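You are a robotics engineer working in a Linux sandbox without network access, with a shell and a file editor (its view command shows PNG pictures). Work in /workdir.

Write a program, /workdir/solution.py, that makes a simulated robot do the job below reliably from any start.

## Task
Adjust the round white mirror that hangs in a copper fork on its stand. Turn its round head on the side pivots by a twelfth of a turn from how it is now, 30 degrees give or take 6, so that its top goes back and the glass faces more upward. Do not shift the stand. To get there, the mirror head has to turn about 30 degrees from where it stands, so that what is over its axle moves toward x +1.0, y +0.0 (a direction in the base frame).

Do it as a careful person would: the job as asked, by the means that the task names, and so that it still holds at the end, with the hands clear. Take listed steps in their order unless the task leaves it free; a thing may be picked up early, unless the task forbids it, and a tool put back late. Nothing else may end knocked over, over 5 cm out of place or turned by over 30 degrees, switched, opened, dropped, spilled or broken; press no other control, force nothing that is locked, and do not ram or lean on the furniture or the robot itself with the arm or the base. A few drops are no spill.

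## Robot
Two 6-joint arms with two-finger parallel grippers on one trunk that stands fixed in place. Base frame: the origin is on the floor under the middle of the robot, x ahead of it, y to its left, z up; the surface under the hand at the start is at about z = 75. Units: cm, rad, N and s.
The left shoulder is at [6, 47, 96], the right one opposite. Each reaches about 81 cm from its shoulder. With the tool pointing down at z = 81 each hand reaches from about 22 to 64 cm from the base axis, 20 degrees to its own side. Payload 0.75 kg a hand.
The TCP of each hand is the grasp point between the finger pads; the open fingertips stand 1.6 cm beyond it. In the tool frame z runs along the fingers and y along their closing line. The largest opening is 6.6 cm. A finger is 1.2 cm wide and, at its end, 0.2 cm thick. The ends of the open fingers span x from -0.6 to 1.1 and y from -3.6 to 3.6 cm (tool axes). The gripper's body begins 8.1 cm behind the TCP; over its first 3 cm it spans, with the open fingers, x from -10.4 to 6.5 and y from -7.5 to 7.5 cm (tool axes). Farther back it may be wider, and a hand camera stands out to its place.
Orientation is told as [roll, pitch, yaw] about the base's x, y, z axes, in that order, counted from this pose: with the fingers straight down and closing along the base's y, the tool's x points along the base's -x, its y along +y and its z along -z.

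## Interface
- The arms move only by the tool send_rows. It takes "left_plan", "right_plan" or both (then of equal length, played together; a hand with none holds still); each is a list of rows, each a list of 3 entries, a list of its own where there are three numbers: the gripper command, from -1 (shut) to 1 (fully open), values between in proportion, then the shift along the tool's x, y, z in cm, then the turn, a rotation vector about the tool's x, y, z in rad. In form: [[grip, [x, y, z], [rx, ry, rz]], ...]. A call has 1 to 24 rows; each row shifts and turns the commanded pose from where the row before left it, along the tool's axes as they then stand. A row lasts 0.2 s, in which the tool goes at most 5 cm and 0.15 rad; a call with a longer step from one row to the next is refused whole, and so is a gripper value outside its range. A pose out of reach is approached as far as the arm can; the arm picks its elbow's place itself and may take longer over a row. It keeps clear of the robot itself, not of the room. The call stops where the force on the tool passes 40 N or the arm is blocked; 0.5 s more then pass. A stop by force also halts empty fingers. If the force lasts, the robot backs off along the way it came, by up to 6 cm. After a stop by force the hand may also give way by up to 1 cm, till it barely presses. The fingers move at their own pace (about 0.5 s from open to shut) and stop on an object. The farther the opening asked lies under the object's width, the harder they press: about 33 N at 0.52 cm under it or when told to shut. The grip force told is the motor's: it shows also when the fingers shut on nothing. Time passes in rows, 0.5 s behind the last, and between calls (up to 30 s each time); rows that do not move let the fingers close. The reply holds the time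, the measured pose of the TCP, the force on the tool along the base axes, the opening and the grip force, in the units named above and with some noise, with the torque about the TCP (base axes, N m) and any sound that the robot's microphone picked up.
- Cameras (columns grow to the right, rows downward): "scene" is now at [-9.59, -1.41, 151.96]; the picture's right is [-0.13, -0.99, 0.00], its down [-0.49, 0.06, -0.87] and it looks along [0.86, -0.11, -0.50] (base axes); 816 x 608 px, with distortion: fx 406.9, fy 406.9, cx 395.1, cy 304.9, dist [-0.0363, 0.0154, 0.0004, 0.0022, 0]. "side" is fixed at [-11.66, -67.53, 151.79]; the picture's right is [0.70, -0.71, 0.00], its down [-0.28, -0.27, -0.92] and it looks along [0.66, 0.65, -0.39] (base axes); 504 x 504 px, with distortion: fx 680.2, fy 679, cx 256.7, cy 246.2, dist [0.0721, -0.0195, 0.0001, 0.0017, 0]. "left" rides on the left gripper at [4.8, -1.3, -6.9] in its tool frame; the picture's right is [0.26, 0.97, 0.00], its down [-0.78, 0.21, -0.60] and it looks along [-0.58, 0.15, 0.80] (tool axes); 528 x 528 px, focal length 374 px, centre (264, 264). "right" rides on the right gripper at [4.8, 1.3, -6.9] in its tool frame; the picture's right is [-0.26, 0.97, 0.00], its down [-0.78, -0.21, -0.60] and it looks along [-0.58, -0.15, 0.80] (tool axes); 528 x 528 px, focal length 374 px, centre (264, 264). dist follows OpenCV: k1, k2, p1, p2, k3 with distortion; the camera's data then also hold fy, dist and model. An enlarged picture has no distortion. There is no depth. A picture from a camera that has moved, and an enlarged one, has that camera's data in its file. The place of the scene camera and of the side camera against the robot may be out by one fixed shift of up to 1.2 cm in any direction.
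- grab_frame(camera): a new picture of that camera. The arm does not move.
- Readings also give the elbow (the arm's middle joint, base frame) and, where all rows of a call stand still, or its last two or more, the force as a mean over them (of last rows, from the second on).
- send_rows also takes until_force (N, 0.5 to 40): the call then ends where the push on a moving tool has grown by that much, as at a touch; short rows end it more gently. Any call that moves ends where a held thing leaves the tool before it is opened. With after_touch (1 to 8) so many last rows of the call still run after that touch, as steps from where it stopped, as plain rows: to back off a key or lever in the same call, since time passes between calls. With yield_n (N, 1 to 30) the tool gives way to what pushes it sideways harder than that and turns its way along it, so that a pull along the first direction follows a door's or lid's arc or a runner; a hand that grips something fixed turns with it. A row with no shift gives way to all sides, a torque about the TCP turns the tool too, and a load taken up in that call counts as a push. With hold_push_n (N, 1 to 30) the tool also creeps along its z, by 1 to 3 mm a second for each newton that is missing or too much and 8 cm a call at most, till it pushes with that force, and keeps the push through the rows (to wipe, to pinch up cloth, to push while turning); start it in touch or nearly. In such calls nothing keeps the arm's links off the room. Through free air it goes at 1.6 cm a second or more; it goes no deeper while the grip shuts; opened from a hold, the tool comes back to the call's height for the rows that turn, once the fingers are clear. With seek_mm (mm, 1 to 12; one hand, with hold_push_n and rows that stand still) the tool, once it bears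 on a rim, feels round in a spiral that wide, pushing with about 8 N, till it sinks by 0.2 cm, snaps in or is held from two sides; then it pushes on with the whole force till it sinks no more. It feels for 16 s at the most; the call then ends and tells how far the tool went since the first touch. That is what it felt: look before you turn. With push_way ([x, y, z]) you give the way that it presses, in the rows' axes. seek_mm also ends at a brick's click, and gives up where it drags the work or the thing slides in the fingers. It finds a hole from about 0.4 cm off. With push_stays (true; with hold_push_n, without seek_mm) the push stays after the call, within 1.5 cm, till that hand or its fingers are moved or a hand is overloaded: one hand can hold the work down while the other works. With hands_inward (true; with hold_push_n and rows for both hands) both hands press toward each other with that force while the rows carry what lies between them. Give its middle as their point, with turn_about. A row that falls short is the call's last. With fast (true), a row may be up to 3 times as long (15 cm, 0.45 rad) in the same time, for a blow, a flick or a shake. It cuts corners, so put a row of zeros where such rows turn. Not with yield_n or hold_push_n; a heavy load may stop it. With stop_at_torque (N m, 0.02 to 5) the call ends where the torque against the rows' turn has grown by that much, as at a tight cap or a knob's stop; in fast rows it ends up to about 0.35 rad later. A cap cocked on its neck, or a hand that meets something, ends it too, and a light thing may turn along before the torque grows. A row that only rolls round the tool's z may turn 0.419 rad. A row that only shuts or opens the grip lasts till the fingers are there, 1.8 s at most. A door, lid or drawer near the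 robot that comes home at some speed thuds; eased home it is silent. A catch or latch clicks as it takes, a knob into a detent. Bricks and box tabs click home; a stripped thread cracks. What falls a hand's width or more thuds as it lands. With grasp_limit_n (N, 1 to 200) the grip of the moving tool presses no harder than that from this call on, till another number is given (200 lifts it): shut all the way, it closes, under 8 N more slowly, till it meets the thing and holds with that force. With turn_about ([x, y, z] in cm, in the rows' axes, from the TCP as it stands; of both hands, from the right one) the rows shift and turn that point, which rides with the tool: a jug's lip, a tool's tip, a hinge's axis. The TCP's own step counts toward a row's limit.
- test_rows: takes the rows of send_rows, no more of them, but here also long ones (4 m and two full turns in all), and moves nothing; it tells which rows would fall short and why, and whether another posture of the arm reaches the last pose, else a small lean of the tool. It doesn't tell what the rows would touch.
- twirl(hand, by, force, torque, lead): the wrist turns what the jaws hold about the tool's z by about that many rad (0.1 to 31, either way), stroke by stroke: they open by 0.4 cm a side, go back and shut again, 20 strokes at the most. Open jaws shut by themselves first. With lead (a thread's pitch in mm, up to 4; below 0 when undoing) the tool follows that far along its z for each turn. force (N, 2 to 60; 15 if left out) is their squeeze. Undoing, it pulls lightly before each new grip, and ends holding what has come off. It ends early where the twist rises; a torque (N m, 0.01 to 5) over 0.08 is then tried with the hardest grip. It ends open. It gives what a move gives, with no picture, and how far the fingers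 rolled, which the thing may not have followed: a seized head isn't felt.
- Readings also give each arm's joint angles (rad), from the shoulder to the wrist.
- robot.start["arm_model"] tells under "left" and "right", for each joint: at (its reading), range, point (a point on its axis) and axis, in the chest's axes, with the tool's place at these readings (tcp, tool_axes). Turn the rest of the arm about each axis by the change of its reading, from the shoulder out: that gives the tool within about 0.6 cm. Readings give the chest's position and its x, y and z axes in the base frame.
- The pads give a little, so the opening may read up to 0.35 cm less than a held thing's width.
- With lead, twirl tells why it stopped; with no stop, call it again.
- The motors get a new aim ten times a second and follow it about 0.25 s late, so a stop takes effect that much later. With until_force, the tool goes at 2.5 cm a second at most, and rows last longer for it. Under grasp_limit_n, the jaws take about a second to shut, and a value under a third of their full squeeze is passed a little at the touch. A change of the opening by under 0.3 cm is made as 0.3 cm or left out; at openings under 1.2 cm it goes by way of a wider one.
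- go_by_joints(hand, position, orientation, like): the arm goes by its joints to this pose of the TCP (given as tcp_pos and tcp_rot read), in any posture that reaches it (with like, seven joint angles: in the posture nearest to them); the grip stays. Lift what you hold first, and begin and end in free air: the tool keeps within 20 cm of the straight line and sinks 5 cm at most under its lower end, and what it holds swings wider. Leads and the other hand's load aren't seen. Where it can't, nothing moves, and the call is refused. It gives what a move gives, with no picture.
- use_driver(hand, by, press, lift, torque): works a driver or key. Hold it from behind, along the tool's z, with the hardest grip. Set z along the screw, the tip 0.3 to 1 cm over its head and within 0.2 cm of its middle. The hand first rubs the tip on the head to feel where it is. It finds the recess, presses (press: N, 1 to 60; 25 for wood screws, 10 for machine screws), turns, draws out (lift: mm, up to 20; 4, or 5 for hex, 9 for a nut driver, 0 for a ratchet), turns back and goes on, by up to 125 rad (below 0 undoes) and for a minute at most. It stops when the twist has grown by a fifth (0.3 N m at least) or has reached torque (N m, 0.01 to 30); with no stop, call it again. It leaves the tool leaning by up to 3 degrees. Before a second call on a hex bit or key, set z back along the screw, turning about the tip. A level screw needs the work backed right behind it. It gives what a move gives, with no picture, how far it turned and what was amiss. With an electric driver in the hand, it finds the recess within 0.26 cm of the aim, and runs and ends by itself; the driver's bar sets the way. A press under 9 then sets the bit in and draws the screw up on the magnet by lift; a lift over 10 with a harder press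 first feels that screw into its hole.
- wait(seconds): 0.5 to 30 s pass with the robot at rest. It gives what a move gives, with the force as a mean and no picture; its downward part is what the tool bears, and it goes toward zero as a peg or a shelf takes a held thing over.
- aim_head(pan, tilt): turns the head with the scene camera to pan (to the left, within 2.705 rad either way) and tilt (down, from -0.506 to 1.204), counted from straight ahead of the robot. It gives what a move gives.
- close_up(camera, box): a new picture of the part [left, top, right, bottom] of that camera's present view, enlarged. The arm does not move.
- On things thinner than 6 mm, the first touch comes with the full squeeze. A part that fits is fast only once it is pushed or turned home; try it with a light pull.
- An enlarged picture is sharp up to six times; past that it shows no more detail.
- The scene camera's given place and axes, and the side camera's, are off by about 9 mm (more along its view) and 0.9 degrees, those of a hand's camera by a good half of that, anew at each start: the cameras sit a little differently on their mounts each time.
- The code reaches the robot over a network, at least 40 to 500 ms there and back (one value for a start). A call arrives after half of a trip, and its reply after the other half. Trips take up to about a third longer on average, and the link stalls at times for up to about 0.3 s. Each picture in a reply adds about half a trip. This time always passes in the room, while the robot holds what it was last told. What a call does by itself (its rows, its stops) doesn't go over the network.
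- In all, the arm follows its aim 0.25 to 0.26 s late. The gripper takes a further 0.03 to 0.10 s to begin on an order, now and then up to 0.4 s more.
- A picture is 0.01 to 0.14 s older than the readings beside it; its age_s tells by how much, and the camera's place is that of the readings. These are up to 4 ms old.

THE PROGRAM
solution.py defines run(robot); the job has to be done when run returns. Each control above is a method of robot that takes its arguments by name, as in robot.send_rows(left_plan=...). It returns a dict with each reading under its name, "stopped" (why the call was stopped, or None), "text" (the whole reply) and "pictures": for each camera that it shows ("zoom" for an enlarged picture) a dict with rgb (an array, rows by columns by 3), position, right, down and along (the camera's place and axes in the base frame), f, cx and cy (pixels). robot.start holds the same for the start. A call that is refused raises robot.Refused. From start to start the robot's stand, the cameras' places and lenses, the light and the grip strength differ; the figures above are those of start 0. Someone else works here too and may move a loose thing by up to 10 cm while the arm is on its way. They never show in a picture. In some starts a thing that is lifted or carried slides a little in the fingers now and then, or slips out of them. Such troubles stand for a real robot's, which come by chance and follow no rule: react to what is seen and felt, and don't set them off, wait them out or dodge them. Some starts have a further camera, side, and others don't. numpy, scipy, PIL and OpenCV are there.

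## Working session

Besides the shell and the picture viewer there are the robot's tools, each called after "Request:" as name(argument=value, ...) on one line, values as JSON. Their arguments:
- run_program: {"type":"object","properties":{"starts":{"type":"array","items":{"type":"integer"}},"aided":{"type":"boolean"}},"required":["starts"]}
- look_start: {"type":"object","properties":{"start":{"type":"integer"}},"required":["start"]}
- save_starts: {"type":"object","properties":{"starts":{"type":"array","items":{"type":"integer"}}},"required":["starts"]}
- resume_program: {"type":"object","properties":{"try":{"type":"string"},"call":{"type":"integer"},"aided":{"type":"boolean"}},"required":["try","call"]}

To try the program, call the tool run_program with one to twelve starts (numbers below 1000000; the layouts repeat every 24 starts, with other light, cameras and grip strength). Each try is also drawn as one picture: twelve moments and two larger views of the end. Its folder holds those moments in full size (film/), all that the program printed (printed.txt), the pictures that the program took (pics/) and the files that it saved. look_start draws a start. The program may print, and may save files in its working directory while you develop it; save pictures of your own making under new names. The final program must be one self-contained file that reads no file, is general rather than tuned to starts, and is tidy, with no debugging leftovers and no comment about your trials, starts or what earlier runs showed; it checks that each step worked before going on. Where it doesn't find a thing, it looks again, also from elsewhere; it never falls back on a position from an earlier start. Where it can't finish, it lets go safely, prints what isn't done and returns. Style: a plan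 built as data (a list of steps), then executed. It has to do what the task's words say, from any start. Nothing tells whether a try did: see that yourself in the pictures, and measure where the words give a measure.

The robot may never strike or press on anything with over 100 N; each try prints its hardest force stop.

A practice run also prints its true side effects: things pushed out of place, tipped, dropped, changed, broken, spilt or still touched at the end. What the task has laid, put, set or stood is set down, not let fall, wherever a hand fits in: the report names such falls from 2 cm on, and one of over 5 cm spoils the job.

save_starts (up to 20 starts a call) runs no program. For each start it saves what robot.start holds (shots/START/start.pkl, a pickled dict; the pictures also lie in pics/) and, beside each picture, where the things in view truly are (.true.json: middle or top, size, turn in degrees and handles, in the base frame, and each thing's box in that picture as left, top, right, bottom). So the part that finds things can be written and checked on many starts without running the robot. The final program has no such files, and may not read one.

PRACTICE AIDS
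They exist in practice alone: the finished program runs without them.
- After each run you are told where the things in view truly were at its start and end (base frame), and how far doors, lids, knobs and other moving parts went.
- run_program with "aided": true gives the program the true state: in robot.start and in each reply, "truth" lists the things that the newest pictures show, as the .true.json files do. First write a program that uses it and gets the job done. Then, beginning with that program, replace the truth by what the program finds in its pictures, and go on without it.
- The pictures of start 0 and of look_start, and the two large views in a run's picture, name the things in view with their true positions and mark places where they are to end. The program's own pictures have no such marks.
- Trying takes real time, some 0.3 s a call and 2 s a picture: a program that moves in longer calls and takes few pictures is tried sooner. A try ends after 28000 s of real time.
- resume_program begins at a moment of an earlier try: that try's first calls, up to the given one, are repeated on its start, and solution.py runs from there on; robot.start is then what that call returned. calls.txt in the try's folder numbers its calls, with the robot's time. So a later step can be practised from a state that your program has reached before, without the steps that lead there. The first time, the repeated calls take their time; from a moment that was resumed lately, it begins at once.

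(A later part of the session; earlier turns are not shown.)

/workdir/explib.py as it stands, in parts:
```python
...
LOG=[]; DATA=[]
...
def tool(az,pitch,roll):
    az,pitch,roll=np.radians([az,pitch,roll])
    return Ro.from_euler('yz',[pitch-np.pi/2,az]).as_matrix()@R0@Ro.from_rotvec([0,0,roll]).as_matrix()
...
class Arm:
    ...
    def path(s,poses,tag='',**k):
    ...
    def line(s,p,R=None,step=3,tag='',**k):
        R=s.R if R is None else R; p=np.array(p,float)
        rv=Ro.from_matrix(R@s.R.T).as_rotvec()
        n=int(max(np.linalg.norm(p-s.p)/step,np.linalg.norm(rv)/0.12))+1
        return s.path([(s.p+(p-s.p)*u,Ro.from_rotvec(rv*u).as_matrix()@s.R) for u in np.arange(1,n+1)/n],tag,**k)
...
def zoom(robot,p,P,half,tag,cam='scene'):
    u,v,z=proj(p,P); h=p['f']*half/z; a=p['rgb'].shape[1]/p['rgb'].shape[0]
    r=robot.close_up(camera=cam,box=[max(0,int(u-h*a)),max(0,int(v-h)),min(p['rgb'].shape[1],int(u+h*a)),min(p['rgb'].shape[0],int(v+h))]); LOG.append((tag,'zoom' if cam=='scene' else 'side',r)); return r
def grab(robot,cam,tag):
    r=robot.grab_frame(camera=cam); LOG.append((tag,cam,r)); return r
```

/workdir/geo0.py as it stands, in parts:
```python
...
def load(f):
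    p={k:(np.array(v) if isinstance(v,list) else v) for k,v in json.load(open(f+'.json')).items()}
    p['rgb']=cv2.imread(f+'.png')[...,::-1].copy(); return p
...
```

```bash
cd /workdir; ls runs; ls runs/008_start0 runs/008_start0/pics; ls shots/0 shots/0/pics; cat shots/0/pics/000_scene.true.json | head -80; cat kin.py; cat sheet2.py
```

```text
003_start0
004_start0
005_start0
006_start0
007_start0
007_start1
007_start2
008_start0
008_start1
008_start2
runs/008_start0:
calls.txt
data.pkl
film
film.png
log.pkl
pics
printed.txt
solution.py

runs/008_start0/pics:
000_left.json
000_left.png
000_right.json
000_right.png
000_scene.json
000_scene.png
000_side.json
000_side.png
002_scene.json
002_scene.png
006_left.json
006_left.png
024_left.json
024_left.png
027_right.json
027_right.png
043_zoom.json
043_zoom.png
044_left.json
044_left.png
045_right.json
045_right.png
shots/0:
pics
start.pkl

shots/0/pics:
000_left.json
000_left.png
000_left.true.json
000_right.json
000_right.png
000_right.true.json
000_scene.json
000_scene.png
000_scene.true.json
000_side.json
000_side.png
000_side.true.json
{"time_s": 0.0, "things": [{"name": "mirror head", "centre": [51.2, -5.0, 96.0], "handles": [[51.2, -5.0, 104.2]], "moves": "turns", "axis": [0.0, 1.0, 0.0], "pivot": [51.2, -5.0, 96.0], "now": 0.0, "shut_open": [0.0, 50.0], "box": [324, 361, 417, 432]}, {"name": "lid", "centre": [55.0, 68.5, 87.7], "size": [2.8, 2.8, 1.8], "yaw": -78.0, "tilt": 0, "foot_top_z": [86.8, 88.6], "box": [-12, 447, 11, 465]}]}import pickle,numpy as np
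from scipy.spatial.transform import Rotation as Ro
from scipy.optimize import least_squares
s=pickle.load(open('shots/0/start.pkl','rb'))
def fk(q,h='right',all=False):
    m=s['arm_model'][h]; R=np.eye(3); t=np.zeros(3); pts=[]
    for i in range(7):
        a=np.array(m['axis'][i]); p=np.array(m['point'][i])
        pts.append(R@p+t+[0,0,96])
        if not a.any(): continue
        Ri=Ro.from_rotvec(a/np.linalg.norm(a)*(q[i]-m['at'][i])).as_matrix()
        t=t+R@(p-Ri@p); R=R@Ri
    P=R@np.array(m['tcp'])+t+[0,0,96]; T=R@np.array(m['tool_axes']).T
    return (P,T,np.array(pts)) if all else (P,T)
def ik(P,T,q0,h='right'):
    rg=np.array(s['arm_model'][h]['range']); rg[2]=[-1e-3,1e-3]
    def f(q):
        p,t=fk(q,h); return np.r_[p-P,20*Ro.from_matrix(t@T.T).as_rotvec()]
    r=least_squares(f,np.clip(q0,rg[:,0]+1e-4,rg[:,1]-1e-4),bounds=(rg[:,0],rg[:,1]))
    return r.x,np.linalg.norm(r.fun)
if __name__=='__main__':
  np.set_printoptions(precision=2,suppress=True,linewidth=150)
  q0=np.array(s['arm_model']['right']['at'])
  for C in ([51.2,-5,96],[46.2,-10,96]):
   C=np.array(C)
   for a,b in ((35,45),(35,60),(35,75)):
    for sg in (1,-1):
      q=q0.copy()
      a_,b_=np.radians([a,b])
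      z=np.array([0,np.sin(b_),-np.cos(b_)]); x=sg*np.array([0,np.cos(b_),np.sin(b_)]); T=np.c_[x,np.cross(z,x),z]
      g=8*np.array([0,-np.sin(a_),np.cos(a_)])
      # path from home
      P0,T0=fk(q0); P1=C+g-12*z; rv=Ro.from_matrix(T@T0.T).as_rotvec(); worst=0
      for u in np.linspace(0,1,15):
          q,e=ik(P0+u*(P1-P0),Ro.from_rotvec(u*rv).as_matrix()@T0,q); worst=max(worst,e)
      print(C,a,b,sg,'pre',q,round(worst,2))
      for th in (0,30,38):
          Rr=Ro.from_rotvec([0,np.radians(th),0]).as_matrix()
          q,e=ik(C+Rr@g,Rr@T,q); pts=fk(q,all=True)[2]
          print('     ',th,q,round(e,2),pts[5],np.linalg.norm(pts[5]-pts[1]).round(1))
import glob,cv2,numpy as np,sys,os
run,kinds,out=sys.argv[1:4]; cols=int(sys.argv[4]) if len(sys.argv)>4 else 3
W=int(sys.argv[5]) if len(sys.argv)>5 else 1500//cols
Z=[]
for f in sorted(glob.glob(f'/workdir/runs/{run}/pics/*.png')):
    b=os.path.basename(f)[:-4]
    if b.startswith('000') or b[4:] not in kinds.split(','): continue
    im=cv2.imread(f)
    im=cv2.resize(im,(W,int(W*im.shape[0]/im.shape[1])),interpolation=cv2.INTER_AREA)
    im=(255*(im/255.)**0.7).astype(np.uint8)
    cv2.putText(im,b,(5,18),0,0.6,(0,255,255),1); Z.append(im)
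H=max(z.shape[0] for z in Z); Z=[np.pad(z,((0,H-z.shape[0]),(0,0),(0,0))) for z in Z]
Z+=[Z[0]*0]*(-len(Z)%cols)
cv2.imwrite(out,np.vstack([np.hstack(Z[i:i+cols]) for i in range(0,len(Z),cols)]))
```

View /workdir/runs/008_start0/film.png

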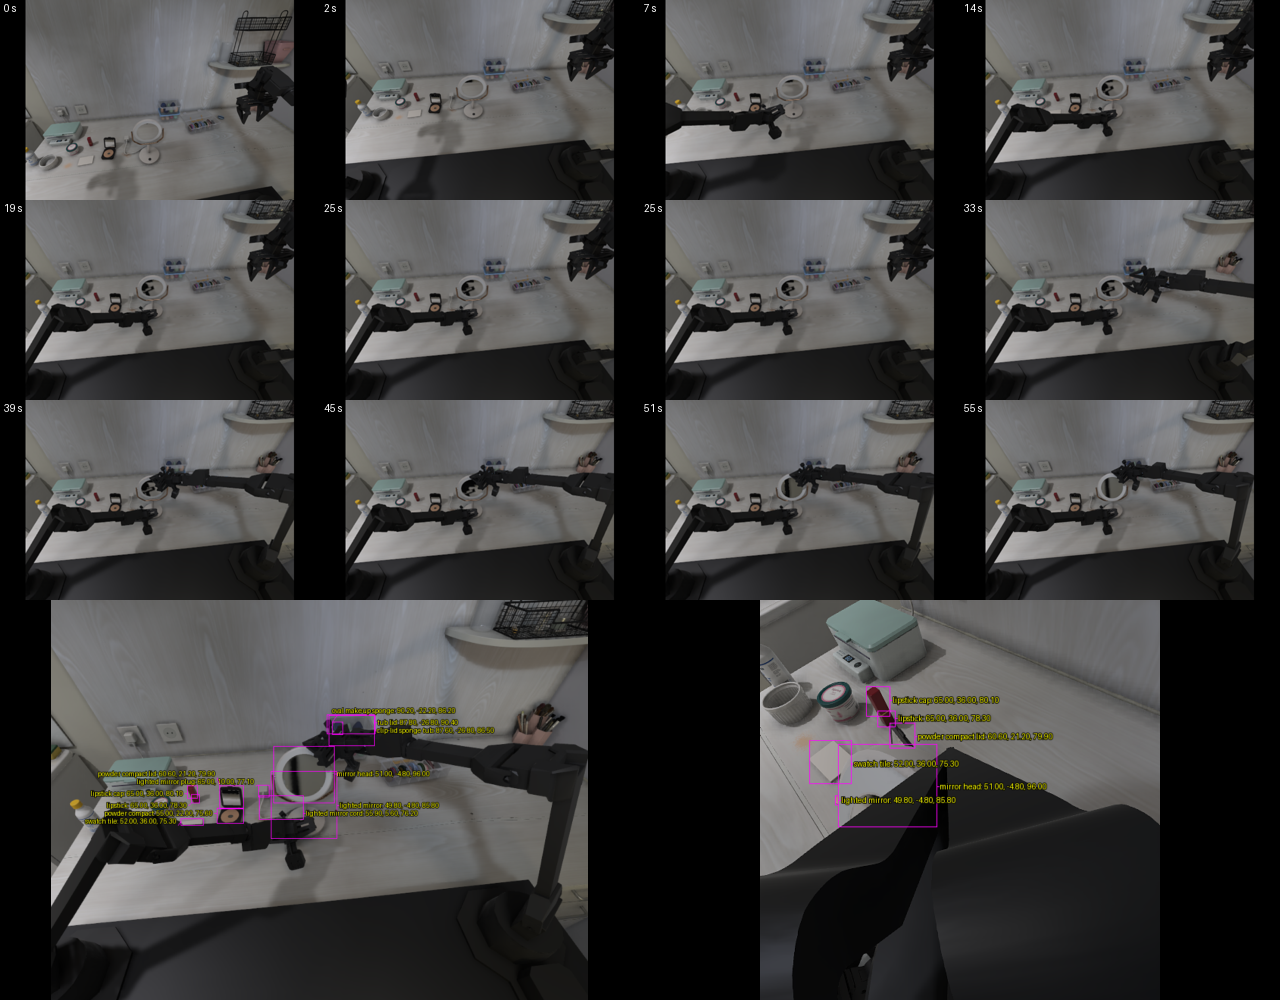

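```bash
cd /workdir; python3 sheet2.py 008_start0 scene,left,right,zoom /tmp/a.png 3 520; cut -c1-230 runs/008_start0/printed.txt
```

```text
l far 8.2 None p [37.61  4.13 89.97] err [-0.05  0.57 -0.15] [ 1.03 -0.06  0.3 ] F [-6.9, 10.7, 2.7] T [0.34, -0.14, 0.27] w 6.61 head 0.0 [51.2, -5.0, 96.0] stand [50.0, -5.0, 85.8] yaw -90.0 tilt 0
l over 12.0 None p [45.44 -1.04 79.5 ] err [-0.18  0.39 -0.43] [ 0.99 -0.2   0.01] F [-9.2, 11.7, 5.9] T [0.3, -0.15, 0.32] w 0.0 head 0.0 [51.2, -5.0, 96.0] stand [50.0, -5.0, 85.8] yaw -90.0 tilt 0
l touch 13.6 None p [45.44 -1.02 78.05] err [-0.18  0.41 -0.38] [ 1.03 -0.18 -0.07] F [-9.1, 11.8, 9.2] T [0.29, -0.06, 0.39] w 0.0 head 0.0 [51.2, -5.0, 96.0] stand [50.0, -5.0, 85.8] yaw -90.0 tilt 0
l press 14.7 None p [45.46 -1.06 78.05] err [0.02 0.16 0.12] [ 0.36 -0.53 -0.2 ] F [-8.6, 12.1, 10.0] T [0.23, -0.11, 0.15] w 0.0 head 0.0 [51.2, -5.0, 96.0] stand [50.0, -5.0, 85.8] yaw -90.0 tilt 0
l press 15.9 None p [45.47 -1.12 78.04] err [ 0.2  -0.11  0.61] [-0.07 -0.7  -0.2 ] F [-9.3, 14.2, 11.3] T [-0.31, -0.02, -0.36] w 0.0 head 0.0 [51.2, -5.0, 96.0] stand [50.0, -5.0, 85.8] yaw -90.0 tilt 0
l press 17.0 None p [45.47 -1.13 78.04] err [ 0.38 -0.33  1.11] [-0.61 -1.12 -0.5 ] F [-5.1, 8.5, 11.7] T [-0.3, -0.15, -0.36] w 0.0 head 0.0 [51.2, -5.0, 96.0] stand [50.0, -5.0, 85.8] yaw -90.0 tilt 0
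l press 18.1 None p [45.46 -1.14 78.05] err [ 0.55 -0.55  1.62] [-1.3  -1.66 -0.45] F [-2.2, 4.1, 11.0] T [-0.25, -0.17, -0.21] w 0.0 head 0.0 [51.2, -5.0, 96.0] stand [50.0, -5.0, 85.8] yaw -90.0 tilt 0
l press 19.3 None p [45.42 -1.12 78.05] err [ 0.68 -0.74  2.12] [-1.45 -2.09 -0.9 ] F [-1.7, 3.1, 14.2] T [-0.25, -0.25, -0.22] w 0.0 head 0.0 [51.2, -5.0, 96.0] stand [50.0, -5.0, 85.8] yaw -90.0 tilt 0
l press 20.4 None p [45.39 -1.11 78.06] err [ 0.83 -0.94  2.63] [-2.18 -2.41 -0.82] F [-2.2, 3.9, 14.3] T [-0.42, -0.19, -0.34] w 0.0 head 0.0 [51.2, -5.0, 96.0] stand [50.0, -5.0, 85.8] yaw -90.0 tilt 0
l press 21.5 None p [45.36 -1.12 78.06] err [ 0.97 -1.16  3.13] [-2.64 -2.73 -0.78] F [-4.1, 7.1, 18.1] T [-0.36, -0.27, -0.34] w 0.0 head 0.0 [51.1, -4.9, 96.0] stand [49.9, -5.0, 85.8] yaw -90.0 tilt 0
l press 22.7 None p [45.31 -1.11 78.05] err [ 1.1  -1.36  3.62] [-3.05 -3.04 -1.05] F [-2.9, 7.2, 20.0] T [-0.38, -0.32, -0.38] w 0.0 head 0.0 [51.1, -4.9, 96.0] stand [49.9, -4.9, 85.8] yaw -90.0 tilt 0
l press 23.8 None p [45.27 -1.11 78.05] err [ 1.24 -1.58  4.12] [-3.38 -3.25 -1.22] F [-4.2, 9.4, 22.6] T [-0.39, -0.38, -0.37] w 0.0 head 0.0 [51.1, -4.9, 96.0] stand [49.9, -4.9, 85.8] yaw -91.0 tilt 0
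l press 24.9 None p [45.28 -1.11 78.06] err [ 1.42 -1.79  4.63] [-3.95 -3.99 -1.44] F [-1.1, 6.2, 24.0] T [-0.45, -0.31, -0.34] w 0.0 head 0.0 [51.1, -4.9, 96.0] stand [49.9, -4.9, 85.8] yaw -91.0 tilt 0
l press 26.2 None p [45.18 -1.03 78.06] err [ 1.5  -1.92  5.13] [-4.18 -4.31 -1.42] F [-5.3, 9.8, 25.4] T [-0.4, -0.41, -0.43] w 0.0 head 0.0 [51.0, -4.8, 96.0] stand [49.8, -4.8, 85.8] yaw -91.0 tilt 0
l press 27.3 None p [45.16 -1.02 78.06] err [ 1.66 -2.12  5.63] [-4.9  -4.63 -1.34] F [-4.3, 9.8, 28.6] T [-0.39, -0.47, -0.4] w 0.0 head 0.0 [51.0, -4.8, 96.0] stand [49.8, -4.8, 85.8] yaw -91.0 tilt 0
r far 32.8 None p [ 40.05 -13.38 109.43] err [ 0.06 -0.23  0.06] [-0.27 -0.36  0.13] F [-1.1, -2.8, -0.4] T [0.1, 0.07, 0.27] w 6.61 head 0.0 [51.0, -4.8, 96.0] stand [49.8, -4.8, 85.8] yaw -91.0 tilt 0
r near 36.2 None p [ 46.96  -6.23 103.95] err [-0.07 -0.28 -0.5 ] [-1.03  0.17  0.03] F [-8.1, -11.6, 2.9] T [0.07, -0.05, 0.14] w 0.0 head 0.0 [51.0, -4.8, 96.0] stand [49.8, -4.8, 85.8] yaw -91.0 tilt 0
r near 38.6 None p [ 48.93  -6.03 103.9 ] err [-0.1  -0.08 -0.55] [-1.14  0.21  0.1 ] F [-11.5, -8.7, 1.9] T [-0.12, 0.09, -0.29] w 0.0 head 0.0 [51.0, -4.8, 96.0] stand [49.8, -4.8, 85.8] yaw -91.0 tilt 0
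r push0 40.1 None p [ 49.28  -5.98 103.95] err [-0.35  0.09 -0.5 ] [-1.08  0.1   0.39] F [-12.8, -8.8, 1.8] T [-0.11, 0.1, -0.28] w 0.0 head 0.0 [51.0, -4.8, 96.0] stand [49.8, -4.8, 85.8] yaw -91.0 tilt 0
r push1 41.7 None p [ 49.36  -5.61 104.03] err [-0.87  0.64 -0.42] [-0.97 -0.04  1.2 ] F [-15.2, -8.5, 3.4] T [-0.09, -0.01, -0.21] w 0.0 head 0.0 [51.0, -4.8, 96.0] stand [49.8, -4.8, 85.8] yaw -91.0 tilt 0
r push2 43.4 None p [ 49.44  -5.62 104.16] err [-1.39  1.17 -0.29] [-0.8  -0.03  2.15] F [-19.3, -8.5, 2.9] T [-0.06, 0.02, -0.17] w 0.0 head 0.1 [51.0, -4.8, 96.0] stand [49.8, -4.8, 85.8] yaw -91.0 tilt 0
r push3 45.1 None p [ 49.82  -6.08 104.23] err [-1.61  1.24 -0.22] [-0.83 -0.06  2.39] F [-22.2, -7.5, 1.3] T [-0.1, 0.02, -0.15] w 0.0 head 3.0 [51.0, -4.8, 96.0] stand [49.8, -4.8, 85.8] yaw -91.0 tilt 0
r push4 46.7 None p [ 50.44  -6.15 104.17] err [-1.59  1.24 -0.28] [-0.87 -0.02  2.33] F [-21.3, -7.5, 2.9] T [-0.07, 0.03, -0.15] w 0.0 head 7.5 [51.0, -4.8, 96.0] stand [49.8, -4.8, 85.8] yaw -91.0 tilt 0
r push5 48.2 None p [ 51.09  -6.11 104.17] err [-1.54  1.28 -0.28] [-0.69  0.12  2.41] F [-22.8, -7.2, 3.2] T [-0.03, 0.09, -0.18] w 0.0 head 12.1 [51.0, -4.8, 96.0] stand [49.8, -4.8, 85.8] yaw -91.0 tilt 0
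r push6 49.8 None p [ 51.67  -6.11 104.15] err [-1.56  1.32 -0.3 ] [-0.68  0.13  2.46] F [-22.7, -7.5, 2.7] T [-0.02, 0.03, -0.17] w 0.0 head 16.5 [51.0, -4.8, 96.0] stand [49.8, -4.8, 85.8] yaw -91.0 tilt 0
r push7 51.3 None p [ 52.26  -6.1  104.05] err [-1.57  1.38 -0.4 ] [-0.77  0.3   2.45] F [-24.0, -7.8, 1.9] T [-0.04, 0.05, -0.23] w 0.0 head 21.0 [51.0, -4.8, 96.0] stand [49.8, -4.8, 85.8] yaw -91.0 tilt 0
r push8 52.8 None p [ 52.86  -6.12 104.14] err [-1.57  1.41 -0.31] [-0.67  0.23  2.33] F [-21.3, -5.9, 3.4] T [0.02, 0.02, -0.19] w 0.0 head 25.3 [51.0, -4.8, 96.0] stand [49.8, -4.8, 85.8] yaw -91.0 tilt 0
r push9 54.3 None p [ 54.14  -6.84 104.49] err [-0.89  0.72  0.04] [-0.41 -0.08  1.31] F [-13.2, -7.0, 3.3] T [0.11, 0.06, 0.13] w 0.0 head 28.6 [51.0, -4.8, 96.0] stand [49.8, -4.8, 85.8] yaw -91.0 tilt 0
l     54.3 None p [45.19 -1.04 78.04] err [ 1.69 -2.14  5.61] [-4.7  -4.43 -1.49] F [-0.3, 0.9, 28.9] T [-0.23, -0.34, -0.15] w 0.0 head 28.6 [51.0, -4.8, 96.0] stand [49.8, -4.8, 85.8] yaw -91.0 tilt 0
```

View /tmp/a.png

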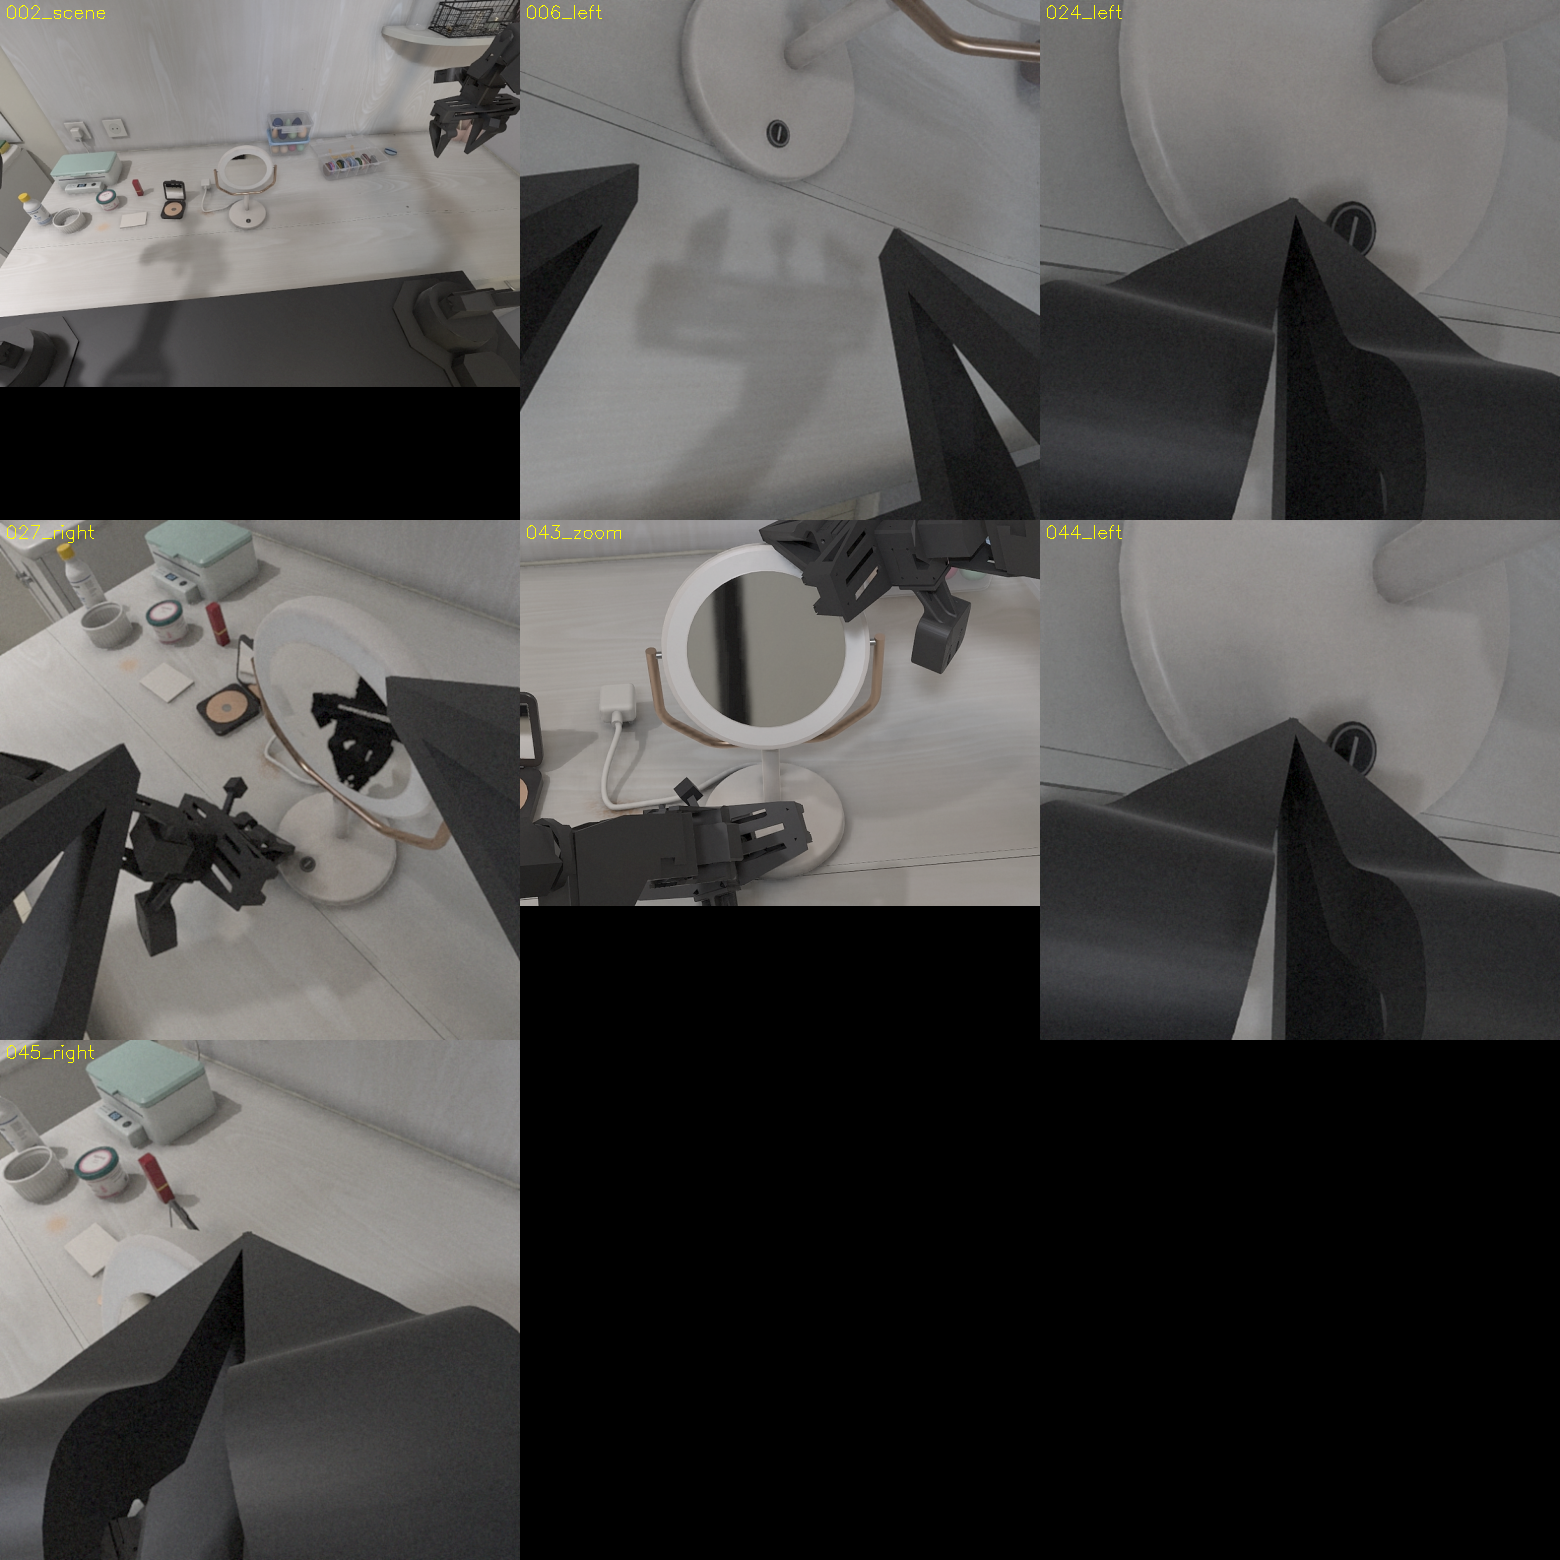

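```bash
cd /workdir; python3 - <<'E'
import pickle,numpy as np
for i in range(0,40,3):
    s=pickle.load(open(f'shots/{i}/start.pkl','rb'))
    p=s['pictures']['scene']; l=s['pictures']['left']
    print(i,p['rgb'].shape,p.get('model'),np.round(p.get('dist',[]),3),p['f'],'| left',l['rgb'].shape,l['f'],l['cx'],l.get('model'),np.round(p['position'],1))
print(p.keys(),l.keys()); print(s.keys()); print(type(p['position']))
E
cat runs/008_start0/pics/043_zoom.json; ls runs/003_start0/pics runs/004_start0/pics runs/006_start0/pics | grep png | tr '\n' ' '
```

```text
0 (608, 816, 3) radial [-0.036  0.015  0.     0.002  0.   ] 406.9 | left (528, 528, 3) 374.4 264.0 None [ -9.6  -1.4 152. ]
3 (608, 816, 3) radial [-0.036  0.015  0.     0.002  0.   ] 424.8 | left (528, 528, 3) 374.4 264.0 None [-10.8  -1.5 149.4]
6 (608, 816, 3) radial [-0.036  0.015  0.     0.002  0.   ] 409.3 | left (528, 528, 3) 374.4 264.0 None [-11.5  -2.9 148.8]
9 (608, 816, 3) radial [-0.036  0.015  0.     0.002  0.   ] 414.5 | left (528, 528, 3) 374.4 264.0 None [-11.    1.3 149. ]
12 (608, 816, 3) radial [-0.036  0.015  0.     0.002  0.   ] 334.3 | left (528, 528, 3) 374.4 264.0 None [ -9.8   2.1 151.8]
15 (608, 816, 3) radial [-0.036  0.015  0.     0.002  0.   ] 421.4 | left (528, 528, 3) 374.4 264.0 None [-10.7  -1.  149.5]
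18 (608, 816, 3) radial [-0.036  0.015  0.     0.002  0.   ] 317.5 | left (528, 528, 3) 374.4 264.0 None [-11.7  -2.9 148.5]
21 (608, 816, 3) radial [-0.036  0.015  0.     0.002  0.   ] 432.6 | left (528, 528, 3) 374.4 264.0 None [-10.9  -0.2 149. ]
24 (608, 816, 3) radial [-0.036  0.015  0.     0.002  0.   ] 396.7 | left (528, 528, 3) 374.4 264.0 None [ -9.8   1.8 151.6]
27 (608, 816, 3) radial [-0.036  0.015  0.     0.002  0.   ] 374.1 | left (528, 528, 3) 374.4 264.0 None [-10.9  -2.2 149.4]
30 (608, 816, 3) radial [-0.036  0.015  0.     0.002  0.   ] 343.7 | left (528, 528, 3) 374.4 264.0 None [ -9.4  -1.1 152.5]
33 (608, 816, 3) radial [-0.036  0.015  0.     0.002  0.   ] 374.9 | left (528, 528, 3) 374.4 264.0 None [-10.8  -0.8 149.2]
36 (608, 816, 3) radial [-0.036  0.015  0.     0.002  0.   ] 337.3 | left (528, 528, 3) 374.4 264.0 None [-10.   -2.8 151.5]
39 (608, 816, 3) radial [-0.036  0.015  0.     0.002  0.   ] 392.2 | left (528, 528, 3) 374.4 264.0 None [-11.6  -2.9 148.7]
dict_keys(['position', 'right', 'down', 'along', 'f', 'cx', 'cy', 'fy', 'dist', 'model', 'age_s', 'rgb']) dict_keys(['position', 'right', 'down', 'along', 'f', 'cx', 'cy', 'age_s', 'rgb'])
dict_keys(['stopped', 'text', 'time', 'left_tcp_pos', 'left_tcp_rot', 'left_force', 'left_torque', 'left_width', 'left_gripper_force', 'left_joint angles', 'left_elbow', 'right_tcp_pos', 'right_tcp_rot', 'right_force', 'right_torque', 'right_width', 'right_gripper_force', 'right_joint angles', 'right_elbow', 'chest position', 'chest axes', 'head pan, tilt', 'pictures', 'arm_model'])
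<class 'numpy.ndarray'>
{"position": [-11.0, -0.77, 149.02], "right": [-0.08, -0.9968, 0.0], "down": [-0.713, 0.0572, -0.6988], "along": [0.6966, -0.0559, -0.7153], "f": 1531.9, "cx": 426.4, "cy": 347.9, "age_s": 0.039}000_left.png 000_right.png 000_scene.png 000_side.png 001_zoom.png 002_zoom.png 003_zoom.png 000_left.png 000_right.png 000_scene.png 000_side.png 002_scene.png 003_zoom.png 005_zoom.png 006_right.png 009_zoom.png 010_right.png 012_zoom.png 013_right.png 015_zoom.png 016_right.png 019_zoom.png 020_right.png 023_zoom.png 024_right.png 026_zoom.png 027_right.png 030_zoom.png 031_right.png 033_zoom.png 034_right.png 036_zoom.png 037_right.png 000_left.png 000_right.png 000_scene.png 000_side.png 002_scene.png 003_zoom.png 007_left.png 009_left.png 012_left.png 013_zoom.png 015_left.png 016_zoom.png 019_right.png 022_right.png 023_zoom.png 028_right.png 029_zoom.png 033_right.png 034_zoom.png 035_left.png 
```

```bash
cd /workdir; cat > body.py <<'E'
def head(r): return [t for t in r['truth'] if t['name']=='mirror head'][0]
def run(robot):
    s=robot.start
    Arm.show=lambda *a:None
    C=np.array(head(s)['centre'])
    L,A=Arm(robot,'left'),Arm(robot,'right')
    robot.aim_head(pan=-0.08,tilt=0.8)
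    p=grab(robot,'scene','s')['pictures']['scene']
    zoom(robot,p,C-[0,0,7],17,'z')
    T=tool(-30,45,135); tip=C+[-6.2,2.4,-19.2]; z=T[:,2]
    L.line(tip-14.6*z+[0,0,3],T,tag='far'); grab(robot,'left','far')
    L.line(tip-5.6*z+[0,0,2],T,step=1.5,tag='mid'); grab(robot,'left','mid')
    L.g=-1
    L.line(tip-2.1*z+[0,0,2.5],T,step=1,tag='over'); grab(robot,'left','over')
    T=tool(50,25,180); z=T[:,2]; tip=C+[-1,0,7.8]
    A.line(tip-11.6*z+[-3,0,2],T,tag='far'); grab(robot,'right','far')
    A.line(tip-5.6*z+[-2,0,2],T,step=1.5,tag='mid'); grab(robot,'right','mid')
    A.line(A.p+[-1,-3,6],step=1.5)
    T=tool(90,30,180); z=T[:,2]; g=C+[0,0,7.6]
    A.line(g-11*z+[0,0,2],T,tag='side'); grab(robot,'right','side')
    print(A.last['right_joint angles'],A.last['right_tcp_pos'],A.p,A.last['stopped'])
    pickle.dump([(t,c,{k:v for k,v in r.items() if k not in('pictures','text')}) for t,c,r in LOG],open('log.pkl','wb'))
E
cat explib.py body.py > solution.py
```

```text
(no output)
```

Request:
run_program(starts=[1,2,3,4,5,6,7,8], aided=true)

```text
start 1: the program ran to its end; ended at 24 s after 17 calls; force stops 0; side effects: none; picture: runs/009_start1/film.png
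truly, at the start (base frame, cm): mirror head middle [46.2, -10.0, 96.0], turned to 0.0 degrees (shut 0.0, open 50.0); lid middle [50.0, 63.5, 87.7], turned -78.0 degrees; rinsing dish middle [47.5, 53.0, 77.3], turned -90.0 degrees; micellar water bottle middle [50.0, 63.5, 81.6], turned -78.0 degrees; lid middle [55.5, 41.5, 79.8], turned -70.0 degrees
truly, at the end (base frame, cm): mirror head middle [46.2, -10.0, 96.0], turned to 0.0 degrees (shut 0.0, open 50.0); mirror light button middle [41.0, -10.0, 76.8], slid to -0.0 (shut 0.0, open 0.2); lighted mirror middle [45.0, -10.0, 85.8], turned -90.0 degrees; lighted mirror cord middle [51.0, 0.5, 76.2]; lighted mirror plug middle [60.0, 5.0, 77.1], turned -90.0 degrees; powder compact middle [50.0, 17.0, 75.6], turned -98.0 degrees; powder compact lid middle [55.6, 16.2, 79.9], turned to 110.0 degrees (shut 0.0, open 125.0); locking flap middle [76.3, -31.8, 89.3], turned to -0.0 degrees (shut 0.0, open 100.0); swatch tile middle [47.0, 31.0, 75.3], turned -86.0 degrees; oval makeup sponge middle [80.4, -28.6, 85.5]; tub lid middle [82.8, -31.8, 90.4], turned -90.0 degrees; stained powder puff middle [63.1, -44.3, 77.9]; mini makeup sponge middle [81.5, -25.5, 84.9]; teardrop makeup sponge middle [80.4, -32.9, 85.4]
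truly, parts that move: mirror head turns from 0 (shut) to 50 (open) degrees: 0 at the start, 0 to 0 on the way, 0 at the end; mirror light button slides from 0 (shut) to 2 (open) mm: -0 at the start, -0 to -0 on the way, -0 at the end; powder compact lid turns from 0 (shut) to 125 (open) degrees: 110 at the start, 110 to 110 on the way, 110 at the end; locking flap turns from 0 (shut) to 100 (open) degrees: -0 at the start, -0 to -0 on the way, -0 at the end
[0.251, 0.188, 0.0, 1.494, 1.051, 1.297, 1.613] [45.97, -19.49, 110.9] [ 46.2  -19.53 111.1 ] None

start 2: the program ran to its end; ended at 27 s after 17 calls; force stops 0; side effects: none; picture: runs/009_start2/film.png
truly, at the start (base frame, cm): mirror head middle [46.2, -5.0, 96.0], turned to 0.0 degrees (shut 0.0, open 50.0); lid middle [50.0, 68.5, 87.7], turned -78.0 degrees; lid middle [55.5, 46.5, 79.8], turned -70.0 degrees; rinsing dish middle [47.5, 58.0, 77.3], turned -90.0 degrees
truly, at the end (base frame, cm): mirror head middle [46.2, -5.0, 96.0], turned to 0.0 degrees (shut 0.0, open 50.0); mirror light button middle [41.0, -5.0, 76.8], slid to -0.0 (shut 0.0, open 0.2); lighted mirror middle [45.0, -5.0, 85.8], turned -90.0 degrees; lighted mirror cord middle [51.0, 5.5, 76.2]; lighted mirror plug middle [60.0, 10.0, 77.1], turned -90.0 degrees; powder compact middle [50.0, 22.0, 75.6], turned -98.0 degrees; powder compact lid middle [55.6, 21.2, 79.9], turned to 110.0 degrees (shut 0.0, open 125.0); swatch tile middle [47.0, 36.0, 75.3], turned -86.0 degrees; locking flap middle [76.3, -26.8, 89.3], turned to -0.0 degrees (shut 0.0, open 100.0); lipstick cap middle [60.0, 36.0, 80.1], turned -89.0 degrees; lipstick middle [60.0, 36.0, 78.3], turned -89.0 degrees; oval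 makeup sponge middle [80.4, -23.6, 85.5]; tub lid middle [82.8, -26.8, 90.4], turned -90.0 degrees; mini makeup sponge middle [81.5, -20.5, 84.9]; stained powder puff middle [63.1, -39.3, 77.9]; teardrop makeup sponge middle [80.4, -27.9, 85.4]
truly, parts that move: mirror head turns from 0 (shut) to 50 (open) degrees: 0 at the start, 0 to 0 on the way, 0 at the end; mirror light button slides from 0 (shut) to 2 (open) mm: -0 at the start, -0 to -0 on the way, -0 at the end; powder compact lid turns from 0 (shut) to 125 (open) degrees: 110 at the start, 110 to 110 on the way, 110 at the end; locking flap turns from 0 (shut) to 100 (open) degrees: -0 at the start, -0 to -0 on the way, -0 at the end
[0.365, 0.239, 0.0, 1.421, 1.033, 1.206, 1.689] [46.08, -14.53, 110.9] [ 46.2  -14.53 111.1 ] None

start 3: the program ran to its end; ended at 25 s after 17 calls; force stops 0; side effects: none; picture: runs/009_start3/film.png
truly, at the start (base frame, cm): mirror head middle [51.2, -5.0, 96.0], turned to 0.0 degrees (shut 0.0, open 50.0); lid middle [55.0, 68.5, 87.7], turned -78.0 degrees
truly, at the end (base frame, cm): mirror head middle [51.2, -5.0, 96.0], turned to 0.0 degrees (shut 0.0, open 50.0); mirror light button middle [46.0, -5.0, 76.8], slid to -0.0 (shut 0.0, open 0.2); lighted mirror middle [50.0, -5.0, 85.8], turned -90.0 degrees; lighted mirror cord middle [56.0, 5.5, 76.2]; lighted mirror plug middle [65.0, 10.0, 77.1], turned -90.0 degrees; powder compact middle [55.0, 22.0, 75.6], turned -98.0 degrees; powder compact lid middle [60.6, 21.2, 79.9], turned to 110.0 degrees (shut 0.0, open 125.0); swatch tile middle [52.0, 36.0, 75.3], turned -86.0 degrees; locking flap middle [81.3, -26.8, 89.3], turned to -0.0 degrees (shut 0.0, open 100.0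); lipstick cap middle [65.0, 36.0, 80.1], turned -89.0 degrees; lipstick middle [65.0, 36.0, 78.3], turned -89.0 degrees; oval makeup sponge middle [85.4, -23.6, 85.5]; tub lid middle [87.8, -26.8, 90.4], turned -90.0 degrees; mini makeup sponge middle [86.5, -20.5, 84.9]; stained powder puff middle [68.1, -39.3, 77.9]; teardrop makeup sponge middle [85.4, -27.9, 85.4]
truly, parts that move: mirror head turns from 0 (shut) to 50 (open) degrees: 0 at the start, 0 to 0 on the way, 0 at the end; mirror light button slides from 0 (shut) to 2 (open) mm: -0 at the start, -0 to -0 on the way, -0 at the end; powder compact lid turns from 0 (shut) to 125 (open) degrees: 110 at the start, 110 to 110 on the way, 110 at the end; locking flap turns from 0 (shut) to 100 (open) degrees: -0 at the start, -0 to -0 on the way, -0 at the end
[0.33, 0.414, 0.0, 1.161, 1.016, 1.281, 1.751] [51.06, -14.39, 110.88] [ 51.2  -14.53 111.1 ] None

start 4: the program ran to its end; ended at 22 s after 17 calls; force stops 0; side effects: none; picture: runs/009_start4/film.png
truly, at the start (base frame, cm): mirror head middle [46.2, -10.0, 96.0], turned to 0.0 degrees (shut 0.0, open 50.0); lid middle [50.0, 63.5, 87.7], turned -78.0 degrees; rinsing dish middle [47.5, 53.0, 77.3], turned -90.0 degrees; micellar water bottle middle [50.0, 63.5, 81.6], turned -78.0 degrees; lid middle [55.5, 41.5, 79.8], turned -70.0 degrees
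truly, at the end (base frame, cm): mirror head middle [46.2, -10.0, 96.0], turned to 0.0 degrees (shut 0.0, open 50.0); mirror light button middle [41.0, -10.0, 76.8], slid to -0.0 (shut 0.0, open 0.2); lighted mirror middle [45.0, -10.0, 85.8], turned -90.0 degrees; lighted mirror cord middle [51.0, 0.5, 76.2]; lighted mirror plug middle [60.0, 5.0, 77.1], turned -90.0 degrees; powder compact middle [50.0, 17.0, 75.6], turned -98.0 degrees; powder compact lid middle [55.6, 16.2, 79.9], turned to 110.0 degrees (shut 0.0, open 125.0); swatch tile middle [47.0, 31.0, 75.3], turned -86.0 degrees; locking flap middle [76.3, -31.8, 89.3], turned to -0.0 degrees (shut 0.0, open 100.0); lipstick cap middle [60.0, 31.0, 80.1], turned -89.0 degrees; lipstick middle [60.0, 31.0, 78.3], turned -89.0 degrees; oval makeup sponge middle [80.4, -28.6, 85.5]; tub lid middle [82.8, -31.8, 90.4], turned -90.0 degrees; mini makeup sponge middle [81.5, -25.5, 84.9]; stained powder puff middle [63.1, -44.3, 77.9]
truly, parts that move: mirror head turns from 0 (shut) to 50 (open) degrees: 0 at the start, 0 to 0 on the way, 0 at the end; mirror light button slides from 0 (shut) to 2 (open) mm: -0 at the start, -0 to -0 on the way, -0 at the end; powder compact lid turns from 0 (shut) to 125 (open) degrees: 110 at the start, 110 to 110 on the way, 110 at the end; locking flap turns from 0 (shut) to 100 (open) degrees: -0 at the start, -0 to -0 on the way, -0 at the end
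[0.255, 0.188, 0.0, 1.491, 1.049, 1.295, 1.611] [45.99, -19.39, 110.98] [ 46.2  -19.53 111.1 ] None

start 5: the program ran to its end; ended at 21 s after 17 calls; force stops 0; side effects: none; picture: runs/009_start5/film.png
truly, at the start (base frame, cm): mirror head middle [46.2, -5.0, 96.0], turned to 0.0 degrees (shut 0.0, open 50.0); lid middle [50.0, 68.5, 87.7], turned -78.0 degrees; lid middle [55.5, 46.5, 79.8], turned -70.0 degrees; rinsing dish middle [47.5, 58.0, 77.3], turned -90.0 degrees
truly, at the end (base frame, cm): mirror head middle [46.2, -5.0, 96.0], turned to 0.0 degrees (shut 0.0, open 50.0); mirror light button middle [41.0, -5.0, 76.8], slid to -0.0 (shut 0.0, open 0.2); lighted mirror middle [45.0, -5.0, 85.8], turned -90.0 degrees; lighted mirror cord middle [51.0, 5.5, 76.2]; lighted mirror plug middle [60.0, 10.0, 77.1], turned -90.0 degrees; powder compact middle [50.0, 22.0, 75.6], turned -98.0 degrees; powder compact lid middle [55.6, 21.2, 79.9], turned to 110.0 degrees (shut 0.0, open 125.0); locking flap middle [76.3, -26.8, 89.3], turned to -0.0 degrees (shut 0.0, open 100.0); swatch tile middle [47.0, 36.0, 75.3], turned -86.0 degrees; oval makeup sponge middle [80.4, -23.6, 85.5]; tub lid middle [82.8, -26.8, 90.4], turned -90.0 degrees; stained powder puff middle [63.1, -39.3, 77.9]; mini makeup sponge middle [81.5, -20.5, 84.9]; teardrop makeup sponge middle [80.4, -27.9, 85.4]; lipstick cap middle [60.0, 36.0, 80.1], turned -89.0 degrees
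truly, parts that move: mirror head turns from 0 (shut) to 50 (open) degrees: 0 at the start, 0 to 0 on the way, 0 at the end; mirror light button slides from 0 (shut) to 2 (open) mm: -0 at the start, -0 to -0 on the way, -0 at the end; powder compact lid turns from 0 (shut) to 125 (open) degrees: 110 at the start, 110 to 110 on the way, 110 at the end; locking flap turns from 0 (shut) to 100 (open) degrees: -0 at the start, -0 to -0 on the way, -0 at the end
[0.367, 0.243, 0.0, 1.422, 1.033, 1.208, 1.684] [46.02, -14.5, 110.63] [ 46.2  -14.53 111.1 ] None

start 6: the program ran to its end; ended at 25 s after 17 calls; force stops 0; side effects: none; picture: runs/009_start6/film.png
truly, at the start (base frame, cm): mirror head middle [51.2, -5.0, 96.0], turned to 0.0 degrees (shut 0.0, open 50.0); lid middle [55.0, 68.5, 87.7], turned -78.0 degrees
truly, at the end (base frame, cm): mirror head middle [51.2, -5.0, 96.0], turned to 0.0 degrees (shut 0.0, open 50.0); mirror light button middle [46.0, -5.0, 76.8], slid to -0.0 (shut 0.0, open 0.2); lighted mirror middle [50.0, -5.0, 85.8], turned -90.0 degrees; lighted mirror cord middle [56.0, 5.5, 76.2]; lighted mirror plug middle [65.0, 10.0, 77.1], turned -90.0 degrees; powder compact middle [55.0, 22.0, 75.6], turned -98.0 degrees; powder compact lid middle [60.6, 21.2, 79.9], turned to 110.0 degrees (shut 0.0, open 125.0); swatch tile middle [52.0, 36.0, 75.3], turned -86.0 degrees; locking flap middle [81.3, -26.8, 89.3], turned to -0.0 degrees (shut 0.0, open 100.0); lipstick cap middle [65.0, 36.0, 80.1], turned -89.0 degrees; lipstick middle [65.0, 36.0, 78.3], turned -89.0 degrees; oval makeup sponge middle [85.4, -23.6, 85.5]; tub lid middle [87.8, -26.8, 90.4], turned -90.0 degrees; mini makeup sponge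 middle [86.5, -20.5, 84.9]; stained powder puff middle [68.1, -39.3, 77.9]; teardrop makeup sponge middle [85.4, -27.9, 85.4]
truly, parts that move: mirror head turns from 0 (shut) to 50 (open) degrees: 0 at the start, 0 to 0 on the way, 0 at the end; mirror light button slides from 0 (shut) to 2 (open) mm: -0 at the start, -0 to -0 on the way, -0 at the end; powder compact lid turns from 0 (shut) to 125 (open) degrees: 110 at the start, 110 to 110 on the way, 110 at the end; locking flap turns from 0 (shut) to 100 (open) degrees: -0 at the start, -0 to -0 on the way, -0 at the end
[0.328, 0.414, 0.0, 1.161, 1.012, 1.285, 1.745] [51.05, -14.48, 110.77] [ 51.2  -14.53 111.1 ] None

start 7: the program ran to its end; ended at 21 s after 17 calls; force stops 0; side effects: none; picture: runs/009_start7/film.png
truly, at the start (base frame, cm): mirror head middle [46.2, -10.0, 96.0], turned to 0.0 degrees (shut 0.0, open 50.0); lid middle [50.0, 63.5, 87.7], turned -78.0 degrees; rinsing dish middle [47.5, 53.0, 77.3], turned -90.0 degrees; micellar water bottle middle [50.0, 63.5, 81.6], turned -78.0 degrees; lid middle [55.5, 41.5, 79.8], turned -70.0 degrees
truly, at the end (base frame, cm): mirror head middle [46.2, -10.0, 96.0], turned to 0.0 degrees (shut 0.0, open 50.0); mirror light button middle [41.0, -10.0, 76.8], slid to -0.0 (shut 0.0, open 0.2); lighted mirror middle [45.0, -10.0, 85.8], turned -90.0 degrees; lighted mirror cord middle [51.0, 0.5, 76.2]; lighted mirror plug middle [60.0, 5.0, 77.1], turned -90.0 degrees; powder compact middle [50.0, 17.0, 75.6], turned -98.0 degrees; powder compact lid middle [55.6, 16.2, 79.9], turned to 110.0 degrees (shut 0.0, open 125.0); swatch tile middle [47.0, 31.0, 75.3], turned -86.0 degrees; locking flap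 middle [76.3, -31.8, 89.3], turned to -0.0 degrees (shut 0.0, open 100.0); lipstick cap middle [60.0, 31.0, 80.1], turned -89.0 degrees; lipstick middle [60.0, 31.0, 78.3], turned -89.0 degrees; oval makeup sponge middle [80.4, -28.6, 85.5]; tub lid middle [82.8, -31.8, 90.4], turned -90.0 degrees; mini makeup sponge middle [81.5, -25.5, 84.9]; stained powder puff middle [63.1, -44.3, 77.9]; teardrop makeup sponge middle [80.4, -32.9, 85.4]
truly, parts that move: mirror head turns from 0 (shut) to 50 (open) degrees: 0 at the start, 0 to 0 on the way, 0 at the end; mirror light button slides from 0 (shut) to 2 (open) mm: -0 at the start, -0 to -0 on the way, -0 at the end; powder compact lid turns from 0 (shut) to 125 (open) degrees: 110 at the start, 110 to 110 on the way, 110 at the end; locking flap turns from 0 (shut) to 100 (open) degrees: -0 at the start, -0 to -0 on the way, -0 at the end
[0.255, 0.187, 0.0, 1.496, 1.051, 1.288, 1.611] [46.0, -19.37, 110.95] [ 46.2  -19.53 111.1 ] None

start 8: the program ran to its end; ended at 27 s after 17 calls; force stops 0; side effects: none; picture: runs/009_start8/film.png
truly, at the start (base frame, cm): mirror head middle [46.2, -5.0, 96.0], turned to 0.0 degrees (shut 0.0, open 50.0); lid middle [50.0, 68.5, 87.7], turned -78.0 degrees; lid middle [55.5, 46.5, 79.8], turned -70.0 degrees; rinsing dish middle [47.5, 58.0, 77.3], turned -90.0 degrees
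truly, at the end (base frame, cm): mirror head middle [46.2, -5.0, 96.0], turned to 0.0 degrees (shut 0.0, open 50.0); mirror light button middle [41.0, -5.0, 76.8], slid to -0.0 (shut 0.0, open 0.2); lighted mirror middle [45.0, -5.0, 85.8], turned -90.0 degrees; lighted mirror cord middle [51.0, 5.5, 76.2]; lighted mirror plug middle [60.0, 10.0, 77.1], turned -90.0 degrees; powder compact middle [50.0, 22.0, 75.6], turned -98.0 degrees; powder compact lid middle [55.6, 21.2, 79.9], turned to 110.0 degrees (shut 0.0, open 125.0); swatch tile middle [47.0, 36.0, 75.3], turned -86.0 degrees; lipstick cap middle [60.0, 36.0, 80.1], turned -89.0 degrees; lipstick middle [60.0, 36.0, 78.3], turned -89.0 degrees; oval makeup sponge middle [80.4, -23.6, 85.5]; tub lid middle [82.8, -26.8, 90.4], turned -90.0 degrees; mini makeup sponge middle [81.5, -20.5, 84.9]; stained powder puff middle [63.1, -39.3, 77.9]; teardrop makeup sponge middle [80.4, -27.9, 85.4]
truly, parts that move: mirror head turns from 0 (shut) to 50 (open) degrees: 0 at the start, 0 to 0 on the way, 0 at the end; mirror light button slides from 0 (shut) to 2 (open) mm: -0 at the start, -0 to -0 on the way, -0 at the end; powder compact lid turns from 0 (shut) to 125 (open) degrees: 110 at the start, 110 to 110 on the way, 110 at the end; locking flap turns from 0 (shut) to 100 (open) degrees: -0 at the start, -0 to -0 on the way, -0 at the end
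[0.365, 0.237, 0.0, 1.428, 1.035, 1.203, 1.684] [46.02, -14.54, 110.74] [ 46.2  -14.53 111.1 ] None
```

```bash
cd /workdir; cat > sheet3.py <<'E'
import glob,cv2,numpy as np,sys,os
def sheet(ims,out,cols,W):
    Z=[]
    for n,im in ims:
        im=cv2.resize(im,(W,int(W*im.shape[0]/im.shape[1])),interpolation=cv2.INTER_AREA)
        cv2.putText(im,n,(5,18),0,0.55,(0,255,255),1); Z.append(im)
    H=max(z.shape[0] for z in Z); Z=[np.pad(z,((0,H-z.shape[0]),(0,0),(0,0))) for z in Z]
    Z+=[Z[0]*0]*(-len(Z)%cols)
    cv2.imwrite(out,np.vstack([np.hstack(Z[i:i+cols]) for i in range(0,len(Z),cols)]))
if __name__=='__main__':
    fs=[f for g in sys.argv[3:] for f in sorted(glob.glob(g))]
    sheet([(f.split('/')[1][4:]+' '+os.path.basename(f)[:-4],cv2.imread(f)) for f in fs],'/tmp/a.png',int(sys.argv[1]),int(sys.argv[2]))
E
ls runs/009_start1/pics | grep png | tr '\n' ' '; python3 sheet3.py 7 270 $(for s in 1 2 3 4 5 6; do ls runs/009_start$s/pics/*.png | grep -v -e 000_ -e scene; done)
```

```text
000_left.png 000_right.png 000_scene.png 000_side.png 002_scene.png 003_zoom.png 007_left.png 009_left.png 012_left.png 015_right.png 017_right.png 021_right.png 
```

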